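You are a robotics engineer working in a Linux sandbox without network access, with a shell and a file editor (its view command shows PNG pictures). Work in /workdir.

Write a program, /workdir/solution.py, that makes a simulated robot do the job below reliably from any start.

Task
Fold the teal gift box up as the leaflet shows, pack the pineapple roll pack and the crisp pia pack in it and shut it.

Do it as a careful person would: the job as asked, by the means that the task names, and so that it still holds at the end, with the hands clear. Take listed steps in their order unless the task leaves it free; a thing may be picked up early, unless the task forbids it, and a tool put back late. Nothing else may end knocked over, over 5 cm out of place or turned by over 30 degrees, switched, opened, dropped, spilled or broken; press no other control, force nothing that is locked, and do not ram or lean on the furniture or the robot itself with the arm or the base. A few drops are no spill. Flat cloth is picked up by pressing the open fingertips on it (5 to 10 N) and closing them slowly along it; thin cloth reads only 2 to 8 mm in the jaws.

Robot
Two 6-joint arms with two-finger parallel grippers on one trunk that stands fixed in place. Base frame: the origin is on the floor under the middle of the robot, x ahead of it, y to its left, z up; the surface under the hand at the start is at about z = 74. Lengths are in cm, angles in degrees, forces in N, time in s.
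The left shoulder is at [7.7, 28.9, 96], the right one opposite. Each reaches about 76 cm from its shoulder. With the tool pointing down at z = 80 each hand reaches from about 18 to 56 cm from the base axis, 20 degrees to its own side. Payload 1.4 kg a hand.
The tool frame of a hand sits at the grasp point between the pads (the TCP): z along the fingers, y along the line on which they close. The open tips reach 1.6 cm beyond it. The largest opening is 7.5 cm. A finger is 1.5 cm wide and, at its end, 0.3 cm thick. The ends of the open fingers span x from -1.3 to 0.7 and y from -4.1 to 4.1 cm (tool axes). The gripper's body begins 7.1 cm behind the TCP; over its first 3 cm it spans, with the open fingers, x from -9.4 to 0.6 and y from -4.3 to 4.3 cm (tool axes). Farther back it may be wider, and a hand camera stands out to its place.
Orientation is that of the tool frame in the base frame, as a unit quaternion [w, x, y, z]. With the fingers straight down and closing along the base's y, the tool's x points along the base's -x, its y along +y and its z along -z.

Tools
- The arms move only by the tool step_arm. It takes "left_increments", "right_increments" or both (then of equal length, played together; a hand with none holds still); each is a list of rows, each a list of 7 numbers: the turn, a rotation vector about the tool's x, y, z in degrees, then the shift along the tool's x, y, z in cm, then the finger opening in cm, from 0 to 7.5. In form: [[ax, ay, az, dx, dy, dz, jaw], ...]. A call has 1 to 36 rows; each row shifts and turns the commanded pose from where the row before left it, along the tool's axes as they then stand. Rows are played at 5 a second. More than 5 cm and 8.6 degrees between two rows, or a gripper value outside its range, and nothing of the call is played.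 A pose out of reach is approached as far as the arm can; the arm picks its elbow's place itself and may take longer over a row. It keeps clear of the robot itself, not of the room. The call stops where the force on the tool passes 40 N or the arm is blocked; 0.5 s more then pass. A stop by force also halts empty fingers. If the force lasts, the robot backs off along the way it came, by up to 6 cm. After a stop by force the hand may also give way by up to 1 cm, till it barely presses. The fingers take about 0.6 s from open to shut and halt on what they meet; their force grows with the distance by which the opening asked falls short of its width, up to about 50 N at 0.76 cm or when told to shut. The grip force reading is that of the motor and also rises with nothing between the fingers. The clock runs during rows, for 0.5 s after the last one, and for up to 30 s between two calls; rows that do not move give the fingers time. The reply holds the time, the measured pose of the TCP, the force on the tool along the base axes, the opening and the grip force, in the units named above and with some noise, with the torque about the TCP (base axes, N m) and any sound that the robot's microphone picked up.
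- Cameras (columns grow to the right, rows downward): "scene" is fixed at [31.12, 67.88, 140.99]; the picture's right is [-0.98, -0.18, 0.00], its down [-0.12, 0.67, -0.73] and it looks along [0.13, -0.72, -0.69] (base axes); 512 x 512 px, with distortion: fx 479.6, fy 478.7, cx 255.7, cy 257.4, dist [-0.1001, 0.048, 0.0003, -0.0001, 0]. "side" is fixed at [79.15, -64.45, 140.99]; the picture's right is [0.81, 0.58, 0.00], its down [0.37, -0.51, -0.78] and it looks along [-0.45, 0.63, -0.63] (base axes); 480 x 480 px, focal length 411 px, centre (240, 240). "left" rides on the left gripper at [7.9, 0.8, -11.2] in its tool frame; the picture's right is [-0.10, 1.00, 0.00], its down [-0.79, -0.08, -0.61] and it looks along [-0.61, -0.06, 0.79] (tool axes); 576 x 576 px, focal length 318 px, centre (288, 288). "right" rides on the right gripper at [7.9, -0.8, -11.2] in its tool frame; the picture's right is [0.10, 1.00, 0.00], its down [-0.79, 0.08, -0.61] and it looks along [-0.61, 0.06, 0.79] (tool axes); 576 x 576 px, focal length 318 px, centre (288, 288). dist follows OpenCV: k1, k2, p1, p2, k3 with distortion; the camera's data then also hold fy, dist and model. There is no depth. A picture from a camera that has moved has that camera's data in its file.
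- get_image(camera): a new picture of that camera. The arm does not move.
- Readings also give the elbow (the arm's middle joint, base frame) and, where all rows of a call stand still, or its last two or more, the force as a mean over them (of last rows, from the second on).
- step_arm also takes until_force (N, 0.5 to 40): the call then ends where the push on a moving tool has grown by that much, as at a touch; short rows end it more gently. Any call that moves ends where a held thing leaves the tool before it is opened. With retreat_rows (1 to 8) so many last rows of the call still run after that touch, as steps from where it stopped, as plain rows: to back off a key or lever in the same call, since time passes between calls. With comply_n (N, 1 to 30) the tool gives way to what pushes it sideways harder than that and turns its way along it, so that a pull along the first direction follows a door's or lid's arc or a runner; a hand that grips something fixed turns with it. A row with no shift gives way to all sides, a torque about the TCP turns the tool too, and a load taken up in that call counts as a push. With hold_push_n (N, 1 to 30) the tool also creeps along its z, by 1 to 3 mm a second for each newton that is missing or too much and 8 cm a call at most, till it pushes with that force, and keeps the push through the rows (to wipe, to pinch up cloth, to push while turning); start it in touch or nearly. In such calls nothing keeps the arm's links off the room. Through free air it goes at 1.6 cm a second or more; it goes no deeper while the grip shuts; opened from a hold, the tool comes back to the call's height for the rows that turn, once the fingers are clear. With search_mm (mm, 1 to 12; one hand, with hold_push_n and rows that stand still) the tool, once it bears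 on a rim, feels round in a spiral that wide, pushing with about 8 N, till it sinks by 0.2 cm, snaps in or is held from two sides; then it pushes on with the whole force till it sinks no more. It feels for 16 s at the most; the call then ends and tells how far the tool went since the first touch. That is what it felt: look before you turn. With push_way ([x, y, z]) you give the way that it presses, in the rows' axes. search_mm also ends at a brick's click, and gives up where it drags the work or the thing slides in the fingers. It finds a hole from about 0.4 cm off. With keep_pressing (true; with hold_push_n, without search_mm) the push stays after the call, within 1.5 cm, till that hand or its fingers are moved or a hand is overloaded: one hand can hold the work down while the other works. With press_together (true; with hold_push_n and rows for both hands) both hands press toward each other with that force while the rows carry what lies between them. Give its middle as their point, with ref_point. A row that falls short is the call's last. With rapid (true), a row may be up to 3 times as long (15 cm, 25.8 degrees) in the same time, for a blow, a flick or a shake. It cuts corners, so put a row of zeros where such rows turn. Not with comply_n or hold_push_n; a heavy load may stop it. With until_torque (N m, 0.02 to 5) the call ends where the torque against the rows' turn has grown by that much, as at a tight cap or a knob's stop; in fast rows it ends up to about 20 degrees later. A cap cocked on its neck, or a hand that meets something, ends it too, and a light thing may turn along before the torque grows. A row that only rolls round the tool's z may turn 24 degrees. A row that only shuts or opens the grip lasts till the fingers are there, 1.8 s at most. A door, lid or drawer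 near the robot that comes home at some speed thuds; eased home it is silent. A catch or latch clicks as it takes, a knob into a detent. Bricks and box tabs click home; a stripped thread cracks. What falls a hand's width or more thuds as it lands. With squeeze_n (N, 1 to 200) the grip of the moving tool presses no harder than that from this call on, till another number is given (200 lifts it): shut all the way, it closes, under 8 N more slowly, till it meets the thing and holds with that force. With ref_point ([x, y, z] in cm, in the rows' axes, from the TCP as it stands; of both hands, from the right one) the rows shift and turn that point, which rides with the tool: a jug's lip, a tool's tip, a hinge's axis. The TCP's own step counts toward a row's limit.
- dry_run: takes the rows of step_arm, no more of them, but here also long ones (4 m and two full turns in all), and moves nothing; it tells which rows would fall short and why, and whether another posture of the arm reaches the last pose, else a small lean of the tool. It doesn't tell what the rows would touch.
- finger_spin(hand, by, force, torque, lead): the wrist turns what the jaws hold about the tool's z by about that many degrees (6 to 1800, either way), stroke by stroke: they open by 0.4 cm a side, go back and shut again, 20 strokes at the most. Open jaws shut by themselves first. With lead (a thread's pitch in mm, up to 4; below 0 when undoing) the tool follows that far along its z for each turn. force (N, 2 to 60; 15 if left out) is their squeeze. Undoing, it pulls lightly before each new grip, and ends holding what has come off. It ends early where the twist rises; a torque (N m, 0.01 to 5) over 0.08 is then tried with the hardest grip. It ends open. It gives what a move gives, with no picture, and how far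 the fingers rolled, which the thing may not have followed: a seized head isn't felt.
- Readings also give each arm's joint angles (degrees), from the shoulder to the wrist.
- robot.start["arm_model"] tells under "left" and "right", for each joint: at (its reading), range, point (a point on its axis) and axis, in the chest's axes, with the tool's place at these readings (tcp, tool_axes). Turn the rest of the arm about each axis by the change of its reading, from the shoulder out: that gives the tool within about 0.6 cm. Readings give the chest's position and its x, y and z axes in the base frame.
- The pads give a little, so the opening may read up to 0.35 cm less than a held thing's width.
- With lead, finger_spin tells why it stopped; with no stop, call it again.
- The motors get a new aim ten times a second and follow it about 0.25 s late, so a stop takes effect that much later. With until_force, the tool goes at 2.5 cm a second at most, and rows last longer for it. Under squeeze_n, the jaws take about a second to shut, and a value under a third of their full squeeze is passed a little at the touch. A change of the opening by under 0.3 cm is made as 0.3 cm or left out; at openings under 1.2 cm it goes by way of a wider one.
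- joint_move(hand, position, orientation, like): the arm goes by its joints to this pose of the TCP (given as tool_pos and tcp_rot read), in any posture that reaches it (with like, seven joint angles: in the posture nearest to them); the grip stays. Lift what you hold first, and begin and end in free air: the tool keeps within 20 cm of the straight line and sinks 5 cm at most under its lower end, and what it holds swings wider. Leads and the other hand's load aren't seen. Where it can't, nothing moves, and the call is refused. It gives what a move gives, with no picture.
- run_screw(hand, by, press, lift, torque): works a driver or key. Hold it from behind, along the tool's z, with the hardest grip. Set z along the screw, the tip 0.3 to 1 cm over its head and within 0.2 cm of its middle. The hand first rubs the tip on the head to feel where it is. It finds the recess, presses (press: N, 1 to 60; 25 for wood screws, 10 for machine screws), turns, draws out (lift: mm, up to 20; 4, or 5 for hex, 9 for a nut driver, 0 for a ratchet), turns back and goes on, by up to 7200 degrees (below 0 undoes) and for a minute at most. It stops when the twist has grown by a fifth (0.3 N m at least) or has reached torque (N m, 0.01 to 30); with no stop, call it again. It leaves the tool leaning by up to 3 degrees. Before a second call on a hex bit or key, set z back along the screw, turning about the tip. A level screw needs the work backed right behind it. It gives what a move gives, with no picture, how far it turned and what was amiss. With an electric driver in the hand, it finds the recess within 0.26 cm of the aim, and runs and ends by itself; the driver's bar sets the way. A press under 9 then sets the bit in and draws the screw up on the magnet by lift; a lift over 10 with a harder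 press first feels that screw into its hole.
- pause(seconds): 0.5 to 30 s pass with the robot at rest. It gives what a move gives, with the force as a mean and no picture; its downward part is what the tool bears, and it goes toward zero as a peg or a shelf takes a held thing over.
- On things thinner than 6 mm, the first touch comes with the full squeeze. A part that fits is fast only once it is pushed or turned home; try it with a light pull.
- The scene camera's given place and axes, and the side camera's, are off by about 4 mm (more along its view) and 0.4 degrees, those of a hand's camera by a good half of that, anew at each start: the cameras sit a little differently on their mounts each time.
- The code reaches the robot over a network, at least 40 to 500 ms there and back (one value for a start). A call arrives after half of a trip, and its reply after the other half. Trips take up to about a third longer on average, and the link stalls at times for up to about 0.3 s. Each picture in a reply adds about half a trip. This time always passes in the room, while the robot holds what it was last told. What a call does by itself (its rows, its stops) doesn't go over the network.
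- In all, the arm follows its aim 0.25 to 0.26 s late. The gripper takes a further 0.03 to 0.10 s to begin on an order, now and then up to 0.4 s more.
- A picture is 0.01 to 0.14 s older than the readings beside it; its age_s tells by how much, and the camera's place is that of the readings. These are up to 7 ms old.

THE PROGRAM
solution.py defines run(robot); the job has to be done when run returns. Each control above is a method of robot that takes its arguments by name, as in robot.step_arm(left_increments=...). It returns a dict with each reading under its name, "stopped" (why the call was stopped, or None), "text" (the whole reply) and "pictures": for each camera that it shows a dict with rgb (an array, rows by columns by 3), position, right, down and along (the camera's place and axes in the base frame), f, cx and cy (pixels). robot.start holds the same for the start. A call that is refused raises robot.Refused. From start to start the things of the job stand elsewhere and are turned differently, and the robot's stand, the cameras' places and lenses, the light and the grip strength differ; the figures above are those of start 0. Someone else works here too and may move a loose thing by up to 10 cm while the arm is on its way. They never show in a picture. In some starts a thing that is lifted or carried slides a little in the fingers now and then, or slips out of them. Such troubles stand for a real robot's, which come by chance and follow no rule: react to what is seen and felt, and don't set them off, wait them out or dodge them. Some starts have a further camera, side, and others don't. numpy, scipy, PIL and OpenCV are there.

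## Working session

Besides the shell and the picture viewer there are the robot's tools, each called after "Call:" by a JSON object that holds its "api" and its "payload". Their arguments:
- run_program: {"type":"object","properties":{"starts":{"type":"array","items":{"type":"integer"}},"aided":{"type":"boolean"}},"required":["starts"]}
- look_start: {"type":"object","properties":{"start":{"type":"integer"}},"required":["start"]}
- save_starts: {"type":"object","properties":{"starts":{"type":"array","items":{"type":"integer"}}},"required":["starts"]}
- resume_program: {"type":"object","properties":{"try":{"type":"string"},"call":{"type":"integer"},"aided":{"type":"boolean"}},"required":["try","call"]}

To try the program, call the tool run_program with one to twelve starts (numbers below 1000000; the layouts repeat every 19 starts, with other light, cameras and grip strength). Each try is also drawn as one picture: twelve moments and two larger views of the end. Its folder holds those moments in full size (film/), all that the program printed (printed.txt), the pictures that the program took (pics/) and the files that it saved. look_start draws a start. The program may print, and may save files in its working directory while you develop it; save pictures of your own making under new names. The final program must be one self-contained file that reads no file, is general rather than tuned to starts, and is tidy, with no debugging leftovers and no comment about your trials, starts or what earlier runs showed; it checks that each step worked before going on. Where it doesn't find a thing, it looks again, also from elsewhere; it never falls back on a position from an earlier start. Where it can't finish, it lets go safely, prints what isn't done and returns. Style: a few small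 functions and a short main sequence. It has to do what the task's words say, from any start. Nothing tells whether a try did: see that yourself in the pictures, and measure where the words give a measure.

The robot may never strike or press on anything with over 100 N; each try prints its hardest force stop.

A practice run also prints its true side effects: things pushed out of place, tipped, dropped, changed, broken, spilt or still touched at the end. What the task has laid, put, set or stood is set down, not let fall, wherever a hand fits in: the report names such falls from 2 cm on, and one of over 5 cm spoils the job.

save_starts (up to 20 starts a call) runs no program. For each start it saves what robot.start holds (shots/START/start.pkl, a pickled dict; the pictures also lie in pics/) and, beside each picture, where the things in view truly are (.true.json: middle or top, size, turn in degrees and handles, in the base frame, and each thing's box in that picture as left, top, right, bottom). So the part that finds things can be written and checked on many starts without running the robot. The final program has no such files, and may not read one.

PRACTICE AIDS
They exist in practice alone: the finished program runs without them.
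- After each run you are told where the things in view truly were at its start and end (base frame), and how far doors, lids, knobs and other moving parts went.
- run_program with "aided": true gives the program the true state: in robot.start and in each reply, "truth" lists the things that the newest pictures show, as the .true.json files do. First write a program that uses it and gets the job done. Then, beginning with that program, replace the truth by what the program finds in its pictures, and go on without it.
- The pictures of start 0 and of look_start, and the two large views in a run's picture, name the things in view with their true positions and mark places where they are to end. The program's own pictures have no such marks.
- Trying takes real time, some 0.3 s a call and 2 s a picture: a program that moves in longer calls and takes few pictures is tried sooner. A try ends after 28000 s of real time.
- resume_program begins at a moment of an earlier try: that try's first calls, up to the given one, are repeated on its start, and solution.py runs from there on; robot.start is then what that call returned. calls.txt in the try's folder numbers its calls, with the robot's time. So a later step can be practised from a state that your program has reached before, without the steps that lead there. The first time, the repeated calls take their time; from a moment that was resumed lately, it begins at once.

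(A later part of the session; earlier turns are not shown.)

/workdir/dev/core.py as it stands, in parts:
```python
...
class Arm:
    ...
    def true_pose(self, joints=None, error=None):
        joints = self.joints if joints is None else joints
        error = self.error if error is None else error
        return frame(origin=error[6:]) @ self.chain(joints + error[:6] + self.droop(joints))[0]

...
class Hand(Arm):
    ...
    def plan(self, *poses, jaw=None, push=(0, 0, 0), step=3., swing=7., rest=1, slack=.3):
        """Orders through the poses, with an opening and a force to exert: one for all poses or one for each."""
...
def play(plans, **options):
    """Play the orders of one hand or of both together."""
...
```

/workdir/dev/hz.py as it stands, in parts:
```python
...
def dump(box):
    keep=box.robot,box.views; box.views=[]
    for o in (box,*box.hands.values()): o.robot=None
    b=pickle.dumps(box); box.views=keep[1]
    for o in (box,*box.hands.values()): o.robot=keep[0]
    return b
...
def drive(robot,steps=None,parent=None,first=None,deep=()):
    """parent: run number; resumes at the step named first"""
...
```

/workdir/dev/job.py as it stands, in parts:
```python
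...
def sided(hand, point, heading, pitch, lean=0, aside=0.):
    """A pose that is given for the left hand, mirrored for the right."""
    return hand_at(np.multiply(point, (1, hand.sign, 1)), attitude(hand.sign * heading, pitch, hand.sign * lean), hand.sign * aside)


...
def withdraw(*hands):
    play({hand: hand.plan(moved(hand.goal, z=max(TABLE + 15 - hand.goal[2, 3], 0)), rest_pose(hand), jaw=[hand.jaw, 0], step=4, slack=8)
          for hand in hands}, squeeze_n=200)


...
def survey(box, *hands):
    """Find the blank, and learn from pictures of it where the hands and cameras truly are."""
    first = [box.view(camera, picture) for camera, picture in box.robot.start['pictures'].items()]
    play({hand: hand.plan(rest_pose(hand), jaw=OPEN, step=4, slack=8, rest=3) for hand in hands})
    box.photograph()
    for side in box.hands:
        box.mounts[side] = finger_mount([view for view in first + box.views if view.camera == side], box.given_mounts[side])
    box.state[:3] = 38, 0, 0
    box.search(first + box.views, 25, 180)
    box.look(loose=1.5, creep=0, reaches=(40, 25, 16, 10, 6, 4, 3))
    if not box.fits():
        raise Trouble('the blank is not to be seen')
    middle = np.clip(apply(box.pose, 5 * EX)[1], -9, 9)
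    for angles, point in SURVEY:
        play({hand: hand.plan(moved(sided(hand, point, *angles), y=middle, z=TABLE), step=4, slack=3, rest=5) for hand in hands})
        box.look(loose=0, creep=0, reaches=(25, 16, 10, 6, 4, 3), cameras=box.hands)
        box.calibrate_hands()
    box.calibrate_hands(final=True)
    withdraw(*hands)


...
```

```bash
cd /workdir && cat dev/py && sed -i 's/y=middle, z=TABLE), step=4, slack=3, rest=5/y=middle, z=TABLE), step=4, slack=15, rest=5/' dev/job.py && time dev/py dev/fk.py
```

```text
#!/bin/bash
PYTHONPATH=$PYTHONPATH:/workdir/dev OMP_NUM_THREADS=1 python3 "$@"
0 t=96 dq4 [0, -6] {}
1 t=98 dq4 [-4, -2] {}
2 t=102 dq4 [-6, -1] {}
3 t=102 dq4 [-2, -1] {}
4 t=98 dq4 [2, 1] {}
5 t=104 dq4 [1, -3] {}
6 t=99 dq4 [0, -3] {}
7 t=100 dq4 [-3, 0] {}
8 t=99 dq4 [-1, 3] {}
9 t=104 dq4 [2, 0] {}
10 t=101 dq4 [1, -1] {}
11 t=98 dq4 [-2, 2] {}
12 t=102 dq4 [2, -6] {}
13 t=101 dq4 [0, -1] {}
14 t=98 dq4 [-6, 1] {}
15 t=96 dq4 [-2, 1] {'take_pack:93 l CAM': 18.7, 'take_pack:95 l CAM': 18.6}
16 t=94 dq4 [3, -1] {}
17 t=104 dq4 [-4, -6] {}
18 t=99 dq4 [-4, 2] {}
real	0m32.838s
user	0m31.332s
sys	0m0.170s
```

```bash
cd /workdir && cat > solution.py <<'EOF'
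import sys; sys.path.insert(0,'/workdir/dev')
import hz
from job import *
def touch(box,L,R):
    D=[]
    for h,p,l in (0,15,0),(0,31,0),(0,30,-45),(-75,42,0),(0,5,30):
        at=lambda H,z:sided(H,(37,27,TABLE+z),h,p,l)
        play({H:H.plan(at(H,6),at(H,1.2),jaw=0,slack=3) for H in (L,R)})
        play({H:H.plan(at(H,-.3),step=.3,push=-3*EZ,rest=4,slack=3) for H in (L,R)})
        D.append([(H.true_pose(),H.goal) for H in (L,R)])
        play({H:H.plan(at(H,6),slack=3) for H in (L,R)})
    import pickle; pickle.dump(D,open('touch.pkl','wb'))
    withdraw(L,R)
def run(robot): hz.drive(robot,[survey,park_packs,set_up,touch])
EOF
```

```text
(no output)
```

Call:
{"api": "run_program", "payload": {"starts": [0,4,7,14], "aided": true}}

```text
start 0: the program ran to its end; ended at 142 s after 119 calls; force stops 0; side effects: none; picture: runs/088_start0/film.png
truly, at the start (base frame, cm): teal gift box middle [40.6, -2.6, 74.1], turned -77.0 degrees; pineapple roll pack middle [43.1, 26.3, 74.9], turned -55.0 degrees; teal gift box inside top [41.0, -2.5, 74.3], turned -77.0 degrees; crisp pia pack middle [38.5, -33.0, 74.9], turned 35.0 degrees; teal gift box right front ear middle [34.4, -14.9, 74.1], turned to -0.0 degrees (shut 90.0, open 0.0); teal gift box left front ear middle [29.7, 5.8, 74.1], turned to -0.0 degrees (shut 90.0, open 0.0); teal gift box left wall top middle [37.3, 11.8, 74.1], turned to 0.0 degrees (shut 90.0, open 0.0); teal gift box right outer wall middle [43.1, -13.7, 74.1], turned to -0.0 degrees (shut 90.0, open 0.0); teal gift box left outer wall middle [38.1, 8.5, 74.1], turned to -0.0 degrees (shut 90.0, open 0.0); teal gift box left inner wall middle [36.6, 15.0, 74.1], turned to 0.0 degrees (shut 90.0, open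 0.0); teal gift box right wall top middle [43.9, -17.0, 74.1], turned to 0.0 degrees (shut 90.0, open 0.0); teal gift box right inner wall middle [44.6, -20.3, 74.1], turned to 0.0 degrees (shut 90.0, open 0.0); teal gift box front wall middle [31.9, -4.6, 74.1], turned to 0.0 degrees (shut 90.0, open 0.0); teal gift box right back ear middle [51.6, -11.0, 74.1], turned to 0.0 degrees (shut 90.0, open 0.0); teal gift box left back ear middle [46.9, 9.7, 74.1], turned to 0.0 degrees (shut 90.0, open 0.0); teal gift box back wall middle [49.4, -0.6, 74.1], turned to -0.0 degrees (shut 90.0, open 0.0)
truly, at the end (base frame, cm): teal gift box middle [35.4, -0.6, 74.2], turned -88.0 degrees; pineapple roll pack middle [37.6, 39.6, 74.9], turned 0.0 degrees; teal gift box inside top [35.8, -0.6, 74.3], turned -88.0 degrees; crisp pia pack middle [37.1, -39.8, 74.9], turned -1.0 degrees; teal gift box right inner wall middle [35.9, -18.7, 74.2], turned to 0.0 degrees (shut 90.0, open 0.0); teal gift box left inner wall middle [34.9, 17.5, 74.2], turned to 0.0 degrees (shut 90.0, open 0.0); teal gift box right wall top middle [35.8, -15.4, 74.2], turned to 0.0 degrees (shut 90.0, open 0.0); teal gift box left wall top middle [35.0, 14.1, 74.2], turned to 0.0 degrees (shut 90.0, open 0.0); teal gift box right outer wall middle [35.7, -12.0, 74.2], turned to -0.0 degrees (shut 90.0, open 0.0); teal gift box left outer wall middle [35.1, 10.8, 74.2], turned to -0.0 degrees (shut 90.0, open 0.0); teal gift box right front ear middle [26.9, -11.5, 74.2], turned to 0.0 degrees (shut 90.0, open 0.0); teal gift box left front ear middle [26.3, 9.7, 74.2], turned to 0.0 degrees (shut 90.0, open 0.0); teal gift box right back ear middle [44.5, -11.0, 74.2], turned to 0.0 degrees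 (shut 90.0, open 0.0); teal gift box left back ear middle [43.9, 10.2, 74.2], turned to 0.0 degrees (shut 90.0, open 0.0); teal gift box front wall middle [26.5, -0.9, 74.2], turned to -0.0 degrees (shut 90.0, open 0.0); teal gift box left lid wing middle [53.0, 9.3, 74.2], turned to 0.0 degrees (shut 90.0, open 0.0)
truly, parts that move: teal gift box right front ear turns from 90 (shut) to 0 (open) degrees: -0 at the start, -0 to -0 on the way, 0 at the end; teal gift box left front ear turns from 90 (shut) to 0 (open) degrees: -0 at the start, -0 to -0 on the way, 0 at the end; teal gift box left wall top turns from 90 (shut) to 0 (open) degrees: 0 at the start, 0 to 0 on the way, 0 at the end; teal gift box right outer wall turns from 90 (shut) to 0 (open) degrees: -0 at the start, -0 to -0 on the way, -0 at the end; teal gift box left outer wall turns from 90 (shut) to 0 (open) degrees: -0 at the start, -0 to -0 on the way, -0 at the end; teal gift box left inner wall turns from 90 (shut) to 0 (open) degrees: 0 at the start, 0 to 0 on the way, 0 at the end; teal gift box right wall top turns from 90 (shut) to 0 (open) degrees: 0 at the start, 0 to 0 on the way, 0 at the end; teal gift box right inner wall turns from 90 (shut) to 0 (open) degrees: 0 at the start, 0 to 0 on the way, 0 at the end

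start 4: the program ran to its end; ended at 223 s after 125 calls; force stops 1, the hardest at 45 N; side effects: none; picture: runs/088_start4/film.png
truly, at the start (base frame, cm): teal gift box middle [29.0, -3.9, 74.1], turned -126.0 degrees; pineapple roll pack middle [30.8, 30.5, 74.9], turned -60.0 degrees; teal gift box inside top [29.3, -4.2, 74.3], turned -126.0 degrees; crisp pia pack middle [27.9, -35.3, 74.9], turned -145.0 degrees; teal gift box left front ear middle [28.2, 9.9, 74.1], turned to -0.0 degrees (shut 90.0, open 0.0); teal gift box front wall middle [21.8, 1.4, 74.1], turned to 0.0 degrees (shut 90.0, open 0.0); teal gift box left outer wall middle [35.8, 5.3, 74.1], turned to -0.0 degrees (shut 90.0, open 0.0); teal gift box right back ear middle [29.8, -17.7, 74.1], turned to 0.0 degrees (shut 90.0, open 0.0); teal gift box right lid wing middle [37.8, -22.1, 74.1], turned to 0.0 degrees (shut 90.0, open 0.0); teal gift box left wall top middle [37.8, 8.0, 74.1], turned to 0.0 degrees (shut 90.0, open 0.0); teal gift box left inner wall middle [39.8, 10.7, 74.1], turned to 0.0 degrees (shut 90.0, open 0.0); teal gift box right wall top middle [20.2, -15.8, 74.1], turned to 0.0 degrees (shut 90.0, open 0.0); teal gift box right outer wall middle [22.2, -13.1, 74.1], turned to -0.0 degrees (shut 90.0, open 0.0); teal gift box lid middle [43.3, -14.5, 74.1], turned to -0.0 degrees (shut 90.0, open 0.0); teal gift box back wall middle [36.2, -9.2, 74.1], turned to -0.0 degrees (shut 90.0, open 0.0); teal gift box left back ear middle [42.4, -0.6, 74.1], turned to 0.0 degrees (shut 90.0, open 0.0)
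truly, at the end (base frame, cm): teal gift box middle [28.9, 0.0, 74.2], turned -92.0 degrees; pineapple roll pack middle [38.2, 39.1, 74.9], turned 0.0 degrees; teal gift box inside top [29.3, -0.1, 74.3], turned -92.0 degrees; crisp pia pack middle [37.7, -40.3, 74.9], turned 179.0 degrees; teal gift box left inner wall middle [29.7, 18.1, 74.2], turned to 0.0 degrees (shut 90.0, open 0.0); teal gift box right inner wall middle [28.2, -18.1, 74.2], turned to 0.0 degrees (shut 90.0, open 0.0); teal gift box left wall top middle [29.6, 14.7, 74.2], turned to 0.0 degrees (shut 90.0, open 0.0); teal gift box right wall top middle [28.3, -14.8, 74.2], turned to 0.0 degrees (shut 90.0, open 0.0); teal gift box left outer wall middle [29.4, 11.3, 74.2], turned to 0.0 degrees (shut 90.0, open 0.0); teal gift box left back ear middle [38.2, 10.2, 74.2], turned to 0.0 degrees (shut 90.0, open 0.0); teal gift box right back ear middle [37.3, -11.0, 74.2], turned to 0.0 degrees (shut 90.0, open 0.0); teal gift box right outer wall middle [28.5, -11.4, 74.2], turned to 0.0 degrees (shut 90.0, open 0.0); teal gift box left front ear middle [20.6, 10.9, 74.2], turned to 0.0 degrees (shut 90.0, open 0.0); teal gift box left lid wing middle [47.2, 8.7, 74.2], turned to 0.0 degrees (shut 90.0, open 0.0); teal gift box right lid wing middle [46.4, -10.2, 74.2], turned to -0.0 degrees (shut 90.0, open 0.0); teal gift box right front ear middle [19.7, -10.3, 74.2], turned to 0.0 degrees (shut 90.0, open 0.0)
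truly, parts that move: teal gift box left front ear turns from 90 (shut) to 0 (open) degrees: -0 at the start, -0 to -0 on the way, 0 at the end; teal gift box front wall turns from 90 (shut) to 0 (open) degrees: 0 at the start, 0 to 0 on the way, 0 at the end; teal gift box left outer wall turns from 90 (shut) to 0 (open) degrees: -0 at the start, -0 to -0 on the way, 0 at the end; teal gift box right back ear turns from 90 (shut) to 0 (open) degrees: 0 at the start, 0 to 0 on the way, 0 at the end; teal gift box right lid wing turns from 90 (shut) to 0 (open) degrees: 0 at the start, 0 to 0 on the way, -0 at the end; teal gift box left wall top turns from 90 (shut) to 0 (open) degrees: 0 at the start, 0 to 0 on the way, 0 at the end; teal gift box left inner wall turns from 90 (shut) to 0 (open) degrees: 0 at the start, 0 to 0 on the way, 0 at the end; teal gift box right wall top turns from 90 (shut) to 0 (open) degrees: 0 at the start, 0 to 0 on the way, 0 at the end
Trouble while trying to slide the blank into place: stopped in row 3 (right hand): the force on the tool passed its limit at 45 N (the readings are from after the stop); the commanded pose is now the measured one

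start 7: the program ran to its end; ended at 166 s after 149 calls; force stops 0; side effects: none; picture: runs/088_start7/film.png
truly, at the start (base frame, cm): teal gift box middle [48.2, 6.4, 74.1], turned -158.0 degrees; pineapple roll pack middle [41.9, 35.2, 74.9], turned -12.0 degrees; teal gift box inside top [48.4, 6.0, 74.3], turned -158.0 degrees; crisp pia pack middle [41.4, -30.2, 74.9], turned 67.0 degrees; teal gift box right front ear middle [35.1, 10.5, 74.1], turned to -0.0 degrees (shut 90.0, open 0.0); teal gift box front wall middle [44.8, 14.7, 74.1], turned to 0.0 degrees (shut 90.0, open 0.0); teal gift box right inner wall middle [31.5, -0.5, 74.1], turned to 0.0 degrees (shut 90.0, open 0.0); teal gift box right wall top middle [34.5, 0.8, 74.1], turned to 0.0 degrees (shut 90.0, open 0.0); teal gift box right outer wall middle [37.7, 2.1, 74.1], turned to -0.0 degrees (shut 90.0, open 0.0); teal gift box right back ear middle [41.8, -5.8, 74.1], turned to 0.0 degrees (shut 90.0, open 0.0); teal gift box left front ear middle [54.7, 18.6, 74.1], turned to -0.0 degrees (shut 90.0, open 0.0); teal gift box right lid wing middle [46.2, -13.7, 74.1], turned to 0.0 degrees (shut 90.0, open 0.0); teal gift box left outer wall middle [58.8, 10.7, 74.1], turned to -0.0 degrees (shut 90.0, open 0.0); teal gift box back wall middle [51.6, -1.9, 74.1], turned to -0.0 degrees (shut 90.0, open 0.0); teal gift box left wall top middle [61.9, 12.0, 74.1], turned to 0.0 degrees (shut 90.0, open 0.0); teal gift box lid middle [55.0, -10.0, 74.1], turned to -0.0 degrees (shut 90.0, open 0.0)
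truly, at the end (base frame, cm): teal gift box middle [35.0, 1.3, 74.2], turned -95.0 degrees; pineapple roll pack middle [37.6, 39.8, 74.9], turned 0.0 degrees; teal gift box inside top [35.4, 1.2, 74.3], turned -95.0 degrees; crisp pia pack middle [37.8, -39.8, 74.9], turned -1.0 degrees; teal gift box left back ear middle [44.7, 11.0, 74.2], turned to 0.0 degrees (shut 90.0, open 0.0); teal gift box right lid wing middle [51.9, -9.8, 74.2], turned to -0.0 degrees (shut 90.0, open 0.0); teal gift box right back ear middle [42.8, -10.1, 74.2], turned to 0.0 degrees (shut 90.0, open 0.0); teal gift box left lid wing middle [53.6, 9.0, 74.2], turned to -0.0 degrees (shut 90.0, open 0.0); teal gift box back wall middle [43.9, 0.4, 74.2], turned to -0.1 degrees (shut 90.0, open 0.0); teal gift box lid middle [52.6, -0.4, 74.2], turned to 0.1 degrees (shut 90.0, open 0.0); teal gift box left outer wall middle [36.0, 12.6, 74.2], turned to -0.0 degrees (shut 90.0, open 0.0); teal gift box left wall top middle [36.3, 16.0, 74.2], turned to 0.0 degrees (shut 90.0, open 0.0); teal gift box left inner wall middle [36.6, 19.3, 74.2], turned to 0.0 degrees (shut 90.0, open 0.0); teal gift box right outer wall middle [33.9, -10.1, 74.2], turned to -0.0 degrees (shut 90.0, open 0.0); teal gift box tuck flap middle [61.0, -1.1, 74.2], turned to 0.0 degrees (shut 90.0, open 0.0); teal gift box right wall top middle [33.6, -13.5, 74.2], turned to 0.0 degrees (shut 90.0, open 0.0)
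truly, parts that move: teal gift box right front ear turns from 90 (shut) to 0 (open) degrees: -0 at the start, -0 to -0 on the way, -0 at the end; teal gift box front wall turns from 90 (shut) to 0 (open) degrees: 0 at the start, 0 to 0 on the way, 0 at the end; teal gift box right inner wall turns from 90 (shut) to 0 (open) degrees: 0 at the start, 0 to 0 on the way, 0 at the end; teal gift box right wall top turns from 90 (shut) to 0 (open) degrees: 0 at the start, 0 to 0 on the way, 0 at the end; teal gift box right outer wall turns from 90 (shut) to 0 (open) degrees: -0 at the start, -0 to -0 on the way, -0 at the end; teal gift box right back ear turns from 90 (shut) to 0 (open) degrees: 0 at the start, 0 to 0 on the way, 0 at the end; teal gift box left front ear turns from 90 (shut) to 0 (open) degrees: -0 at the start, -0 to -0 on the way, -0 at the end; teal gift box right lid wing turns from 90 (shut) to 0 (open) degrees: 0 at the start, -0.1 to 0 on the way, -0 at the end
STOP in set_up could not slide the blank into place

start 14: the program ran to its end; ended at 82 s after 68 calls; force stops 0; side effects: gift pia broken; picture: runs/088_start14/film.png
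truly, at the start (base frame, cm): teal gift box middle [43.9, 5.6, 74.1], turned -108.0 degrees; pineapple roll pack middle [61.5, 30.3, 74.9], turned -22.0 degrees; teal gift box inside top [44.3, 5.5, 74.3], turned -108.0 degrees; crisp pia pack middle [43.2, -22.9, 74.9], turned 22.0 degrees; teal gift box right front ear middle [32.2, -1.7, 74.1], turned to -0.0 degrees (shut 90.0, open 0.0); teal gift box right inner wall middle [38.2, -11.6, 74.1], turned to 0.0 degrees (shut 90.0, open 0.0); teal gift box right wall top middle [39.3, -8.4, 74.1], turned to 0.0 degrees (shut 90.0, open 0.0); teal gift box right outer wall middle [40.3, -5.2, 74.1], turned to -0.0 degrees (shut 90.0, open 0.0); teal gift box front wall middle [35.4, 8.4, 74.1], turned to 0.0 degrees (shut 90.0, open 0.0); teal gift box right back ear middle [49.0, -7.2, 74.1], turned to 0.0 degrees (shut 90.0, open 0.0); teal gift box back wall middle [52.4, 2.8, 74.1], turned to -0.0 degrees (shut 90.0, open 0.0); teal gift box left front ear middle [38.8, 18.5, 74.1], turned to -0.0 degrees (shut 90.0, open 0.0); teal gift box right lid wing middle [57.9, -8.9, 74.1], turned to 0.0 degrees (shut 90.0, open 0.0); teal gift box left outer wall middle [47.5, 16.5, 74.1], turned to -0.0 degrees (shut 90.0, open 0.0); teal gift box left inner wall middle [49.5, 22.9, 74.1], turned to 0.0 degrees (shut 90.0, open 0.0); teal gift box lid middle [60.8, 0.1, 74.1], turned to -0.0 degrees (shut 90.0, open 0.0)
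truly, at the end (base frame, cm): teal gift box middle [43.9, 5.6, 74.1], turned -108.0 degrees; pineapple roll pack middle [61.5, 30.3, 74.9], turned -22.0 degrees; teal gift box inside top [44.3, 5.5, 74.3], turned -108.0 degrees; crisp pia pack middle [39.0, -40.0, 74.9], turned 0.0 degrees; teal gift box left front ear middle [38.8, 18.5, 74.1], turned to -0.0 degrees (shut 90.0, open 0.0); teal gift box left inner wall middle [49.5, 22.9, 74.1], turned to 0.0 degrees (shut 90.0, open 0.0); teal gift box left wall top middle [48.5, 19.7, 74.1], turned to 0.0 degrees (shut 90.0, open 0.0); teal gift box left outer wall middle [47.5, 16.5, 74.1], turned to -0.0 degrees (shut 90.0, open 0.0); teal gift box right inner wall middle [38.2, -11.6, 74.1], turned to 0.0 degrees (shut 90.0, open 0.0); teal gift box front wall middle [35.4, 8.4, 74.1], turned to 0.0 degrees (shut 90.0, open 0.0); teal gift box right wall top middle [39.3, -8.4, 74.1], turned to 0.0 degrees (shut 90.0, open 0.0); teal gift box right outer wall middle [40.3, -5.2, 74.1], turned to -0.0 degrees (shut 90.0, open 0.0); teal gift box left back ear middle [55.6, 13.0, 74.1], turned to 0.0 degrees (shut 90.0, open 0.0); teal gift box right back ear middle [49.0, -7.2, 74.1], turned to 0.0 degrees (shut 90.0, open 0.0); teal gift box right front ear middle [32.2, -1.7, 74.1], turned to -0.0 degrees (shut 90.0, open 0.0)
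truly, parts that move: teal gift box right front ear turns from 90 (shut) to 0 (open) degrees: -0 at the start, -0 to -0 on the way, -0 at the end; teal gift box right inner wall turns from 90 (shut) to 0 (open) degrees: 0 at the start, 0 to 0 on the way, 0 at the end; teal gift box right wall top turns from 90 (shut) to 0 (open) degrees: 0 at the start, 0 to 0 on the way, 0 at the end; teal gift box right outer wall turns from 90 (shut) to 0 (open) degrees: -0 at the start, -0 to -0 on the way, -0 at the end; teal gift box front wall turns from 90 (shut) to 0 (open) degrees: 0 at the start, 0 to 0 on the way, 0 at the end; teal gift box right back ear turns from 90 (shut) to 0 (open) degrees: 0 at the start, 0 to 0 on the way, 0 at the end; teal gift box back wall turns from 90 (shut) to 0 (open) degrees: -0 at the start, -0 to -0 on the way, -0 at the end; teal gift box left front ear turns from 90 (shut) to 0 (open) degrees: -0 at the start, -0 to -0 on the way, -0 at the end
STOP in park_packs the crisp pia pack is not to be seen
```

```bash
cd /workdir && for s in 14; do echo "--- $s"; cut -c1-200 runs/088_start$s/log.txt | sed -n '18,200p'; done; for s in 0 4 7; do echo "--- $s"; grep -E '^[#!=]' runs/088_start$s/log.txt | cut -c1-170; done
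```

```text
--- 14
#32 park_packs>seek_pack:73 find_pack yellow [ 61.   30.5  74.  -21.2] true [ 61.5  30.3  74.9 -22.    0. ]
#36 park_packs>seek_pack:73 find_pack red [ 42.9 -22.6  74.   24. ] true [ 43.2 -22.9  74.9  22.    0. ]
#40 parked>seek_pack:73 find_pack red [ 42.9 -22.6  74.   24. ] true [ 43.2 -22.9  74.9  22.    0. ]
  41 48.6 park>take_pack:88 R at [  7.3 -28.5   4. ] err [-0.2 -0.2 -0. ] w 7.50 F [1. 0. 2.] gap 0.7
  42 49.8 park>take_pack:89 R at [  7.5 -28.1   4. ] err [ 0.1  0.1 -0. ] w 7.50 F [ 0. -1.  2.] gap 0.9
#43 park>take_pack:91 fit_pack red [ 42.5 -22.4  74.   23.2] true [ 43.2 -22.9  74.9  22.    0. ]
  44 52.0 park>take_pack:93 R at [  6.9 -28.2   0.5] err [-0.1 -0.1  0. ] w 7.50 F [ 0. -1.  2.] gap 0.7
  45 56.3 park>take_pack:95 R at [  7.  -28.2   0.5] err [-0.  -0.1  0. ] w 4.12 F [ 1. -0.  1.] gap 0.8
  46 59.2 park_packs>park:116 R at [  7.8 -45.9   1.8] err [-0.  -0.1 -0.1] w 3.57 F [-1.  1. -2.] gap 0.3
  47 60.9 park_packs>park:117 R at [  7.9 -45.8   0.8] err [ 0.1 -0.1  0.4] w 3.59 F [-2.  0.  8.] gap 1.5
  48 63.7 park_packs>park:118 R at [  8.  -45.8   0.9] err [ 0.2 -0.1  0.5] w 7.49 F [-0. -1.  0.] gap 1.6
  49 67.5 park>withdraw:18 R at [  0.4 -31.3  19.8] err [ 0.   0.  -0.2] w 0.00 F [-3. -0. -2.] gap 0.5
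#53 parked>seek_pack:73 find_pack red None true [ 39.  -40.   74.9   0.    0. ]
  54 72.5 parked>seek_pack:71 L at [-14.8  22.6  18. ] err [ 0.1 -0.   0. ] w 0.00 F [-3. -1. -1.] gap 0.7 R at [  5.  -38.4  18.1] err [ 0.2 -0.1  0.1] w 0.00 F [-4. -0. -1.] gap 0.4
#58 parked>seek_pack:73 find_pack red None true [ 39.  -40.   74.9   0.    0. ]
  59 76.2 parked>seek_pack:71 L at [-2.4 22.4 18.3] err [-0.1 -0.   0.3] w 0.00 F [-5. -0. -2.] gap 0.4 R at [ 15.1 -31.   18.1] err [ 0.  -0.2  0.1] w 0.00 F [-6. -0. -2.] gap 0.5
#63 parked>seek_pack:73 find_pack red None true [ 39.  -40.   74.9   0.    0. ]
  64 80.6 parked>seek_pack:71 L at [-25.9  29.8  18.3] err [-0.3  0.2  0.3] w 0.00 F [3. 1. 1.] gap 0.7 R at [  0.4 -50.4  18.2] err [ 0.1 -0.1  0.2] w 0.00 F [ 3. -1.  1.] gap 0.8
#68 parked>seek_pack:73 find_pack red None true [ 39.  -40.   74.9   0.    0. ]
== STOP the crisp pia pack is not to be seen
--- 0
== survey after call 0 t=0
#6 survey:55 [40.9 -2.5 12.8] d[ 0.3  0.1 -0.2] q0.87
#11 survey:61 [40.9 -2.5 12.7] d[ 0.3  0.1 -0.3] q0.91
#14 survey:61 [40.9 -2.5 12.7] d[ 0.3  0.1 -0.3] q0.94
#17 survey:61 [40.9 -2.5 12.7] d[ 0.3  0.1 -0.3] q0.95
#20 survey:61 [40.9 -2.5 12.7] d[ 0.3  0.1 -0.3] q0.94
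#23 survey:61 [40.9 -2.5 12.7] d[ 0.3  0.1 -0.3] q0.92
#26 survey:61 [40.9 -2.4 12.7] d[ 0.3  0.2 -0.3] q0.95
== park_packs after call 28 t=33.2
#32 park_packs>seek_pack:73 find_pack yellow [ 43.6  26.5  74.  -52.8] true [ 43.1  26.3  74.9 -55.    0. ]
#36 park_packs>seek_pack:73 find_pack red None true [ 38.5 -33.   74.9  35.    0. ]
#41 park_packs>seek_pack:73 find_pack red [ 39.1 -33.   74.   35.2] true [ 38.5 -33.   74.9  35.    0. ]
#45 parked>seek_pack:73 find_pack red [ 39.2 -33.   74.   34.3] true [ 38.5 -33.   74.9  35.    0. ]
#49 park>take_pack:91 fit_pack red [ 38.9 -32.7  74.   36. ] true [ 38.5 -33.   74.9  35.    0. ]
#59 parked>seek_pack:73 find_pack red [ 37.2 -39.5  74.   -4.7] true [ 37.1 -39.8  74.9  -1.    0. ]
#63 parked>seek_pack:73 find_pack yellow [ 43.6  26.6  74.  -56. ] true [ 43.1  26.3  74.9 -55.    0. ]
#67 park>take_pack:91 fit_pack yellow [ 43.4  26.5  74.  -55.2] true [ 43.1  26.3  74.9 -55.    0. ]
#77 parked>seek_pack:73 find_pack yellow None true [37.6 39.6 74.9  0.   0. ]
#82 parked>seek_pack:73 find_pack yellow [38.2 39.8 74.   0. ] true [37.6 39.6 74.9  0.   0. ]
== set_up after call 82 t=84.8
#83 set_up:147 [41.1 -2.4 12.7] d[ 0.5  0.2 -0.3] q0.82
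#88 shift_blank>slide:133 [41.1 -2.4 12.8] d[ 0.5  0.2 -0.2] q0.86
#99 shift_blank>slide:140 [36.  -0.4  1.6] d[ 0.6  0.2 -0.4] q0.86
== touch after call 103 t=103.8
== end after call 119 t=142.2
--- 4
== survey after call 0 t=0
#6 survey:55 [ 28.9  -3.8 -35.6] d[-0.1  0.1  0.4] q0.91
#11 survey:61 [ 28.8  -3.8 -35.8] d[-0.2  0.1  0.2] q0.93
#14 survey:61 [ 28.8  -3.6 -36.1] d[-0.2  0.3 -0.1] q0.96
#17 survey:61 [ 28.8  -3.7 -36.1] d[-0.2  0.2 -0.1] q0.94
#20 survey:61 [ 28.8  -3.7 -36. ] d[-0.2  0.2 -0. ] q0.96
#23 survey:61 [ 28.8  -3.7 -36.1] d[-0.2  0.2 -0.1] q0.93
#26 survey:61 [ 28.8  -3.7 -36.1] d[-0.2  0.2 -0.1] q0.96
== park_packs after call 28 t=49.5
#32 park_packs>seek_pack:73 find_pack yellow [ 30.5  30.9  74.  -60. ] true [ 30.8  30.5  74.9 -60.    0. ]
#36 park_packs>seek_pack:73 find_pack red [ 28.1 -34.9  74.   45.5] true [  27.9  -35.3   74.9 -145.     0. ]
#40 parked>seek_pack:73 find_pack red [ 28.3 -34.7  74.   40.8] true [  27.9  -35.3   74.9 -145.     0. ]
#43 park>take_pack:91 fit_pack red [ 27.8 -35.   74.   35.4] true [  27.9  -35.3   74.9 -145.     0. ]
#54 parked>seek_pack:73 find_pack red [ 38.2 -39.1  74.   11.6] true [ 37.7 -40.3  74.9 179.    0. ]
#58 parked>seek_pack:73 find_pack yellow [ 30.4  30.8  74.  -60.8] true [ 30.8  30.5  74.9 -60.    0. ]
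#60 park>take_pack:91 fit_pack yellow [ 30.2  31.   74.  -60. ] true [ 30.8  30.5  74.9 -60.    0. ]
#70 parked>seek_pack:73 find_pack yellow [37.9 39.2 74.   0. ] true [38.2 39.1 74.9  0.   0. ]
== set_up after call 70 t=111.4
#71 set_up:147 [ 28.8  -3.6 -35.9] d[-0.2  0.3  0.1] q0.92
#76 shift_blank>slide:133 [ 28.8  -3.7 -36.2] d[-0.2  0.2 -0.2] q0.87
! #83 shift_blank>slide:138 stopped in row 3 (right hand): the force on the tool passed its limit at 45 N (the readings are from after the stop); the commanded pose is no
#90 set_up>shift_blank:142 [ 27.4  -3.1 -29.8] d[-0.1  0.3  0.2] q0.92
#95 shift_blank>slide:133 [ 27.3  -3.1 -30.1] d[-0.2  0.3 -0.1] q0.86
#105 shift_blank>slide:140 [28.9  0.3 -2. ] d[-0.   0.3  0. ] q0.85
== touch after call 109 t=176.9
== end after call 125 t=222.5
--- 7
== survey after call 0 t=0
#6 survey:55 [ 48.2   6.6 -67.6] d[-0.   0.2  0.4] q0.91
#11 survey:61 [ 48.1   6.6 -67.6] d[-0.1  0.2  0.4] q0.96
#14 survey:61 [ 48.1   6.6 -67.6] d[-0.1  0.2  0.4] q0.96
#17 survey:61 [ 48.1   6.5 -67.5] d[-0.1  0.1  0.5] q0.97
#20 survey:61 [ 48.1   6.5 -67.5] d[-0.1  0.1  0.5] q0.95
#23 survey:61 [ 48.2   6.5 -67.5] d[-0.   0.1  0.5] q0.95
#26 survey:61 [ 48.2   6.5 -67.5] d[-0.   0.1  0.5] q0.96
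== park_packs after call 28 t=37.8
#32 park_packs>seek_pack:73 find_pack yellow None true [ 41.9  35.2  74.9 -12.    0. ]
#37 park_packs>seek_pack:73 find_pack yellow [ 42.   35.4  74.  -12. ] true [ 41.9  35.2  74.9 -12.    0. ]
#41 park_packs>seek_pack:73 find_pack red [ 41.5 -30.3  74.   66.6] true [ 41.4 -30.2  74.9  67.    0. ]
#45 parked>seek_pack:73 find_pack red [ 41.6 -30.3  74.   68.4] true [ 41.4 -30.2  74.9  67.    0. ]
#48 park>take_pack:91 fit_pack red [ 41.4 -30.   74.   68.4] true [ 41.4 -30.2  74.9  67.    0. ]
#58 parked>seek_pack:73 find_pack red [ 38.1 -39.2  74.    0. ] true [ 37.8 -39.8  74.9  -1.    0. ]
#62 parked>seek_pack:73 find_pack yellow [ 42.   35.4  74.  -12. ] true [ 41.9  35.2  74.9 -12.    0. ]
#65 park>take_pack:91 fit_pack yellow [ 41.8  35.4  74.  -12. ] true [ 41.9  35.2  74.9 -12.    0. ]
#76 parked>seek_pack:73 find_pack yellow None true [37.6 39.8 74.9  0.   0. ]
#81 parked>seek_pack:73 find_pack yellow [37.7 40.1 74.   0. ] true [37.6 39.8 74.9  0.   0. ]
== set_up after call 81 t=95.9
#82 set_up:147 [ 48.3   6.5 -67.6] d[0.1 0.1 0.4] q0.91
#87 shift_blank>slide:133 [ 48.3   6.5 -67.7] d[0.1 0.1 0.3] q0.93
#98 shift_blank>slide:140 [35.3  2.4 -5.8] d[0.2 0.1 0.2] q0.93
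#103 shift_blank>slide:133 [35.3  2.4 -5.8] d[0.2 0.1 0.2] q0.92
#114 shift_blank>slide:140 [35.3  1.4 -5.2] d[ 0.3  0.1 -0.2] q0.93
#119 shift_blank>slide:133 [35.2  1.4 -5.2] d[ 0.2  0.1 -0.2] q0.93
#130 shift_blank>slide:140 [35.3  1.4 -5.2] d[ 0.3  0.1 -0.2] q0.93
#135 shift_blank>slide:133 [35.2  1.4 -5.2] d[ 0.2  0.1 -0.2] q0.93
#146 shift_blank>slide:140 [35.3  1.4 -5.2] d[ 0.3  0.1 -0.2] q0.93
== STOP could not slide the blank into place
```

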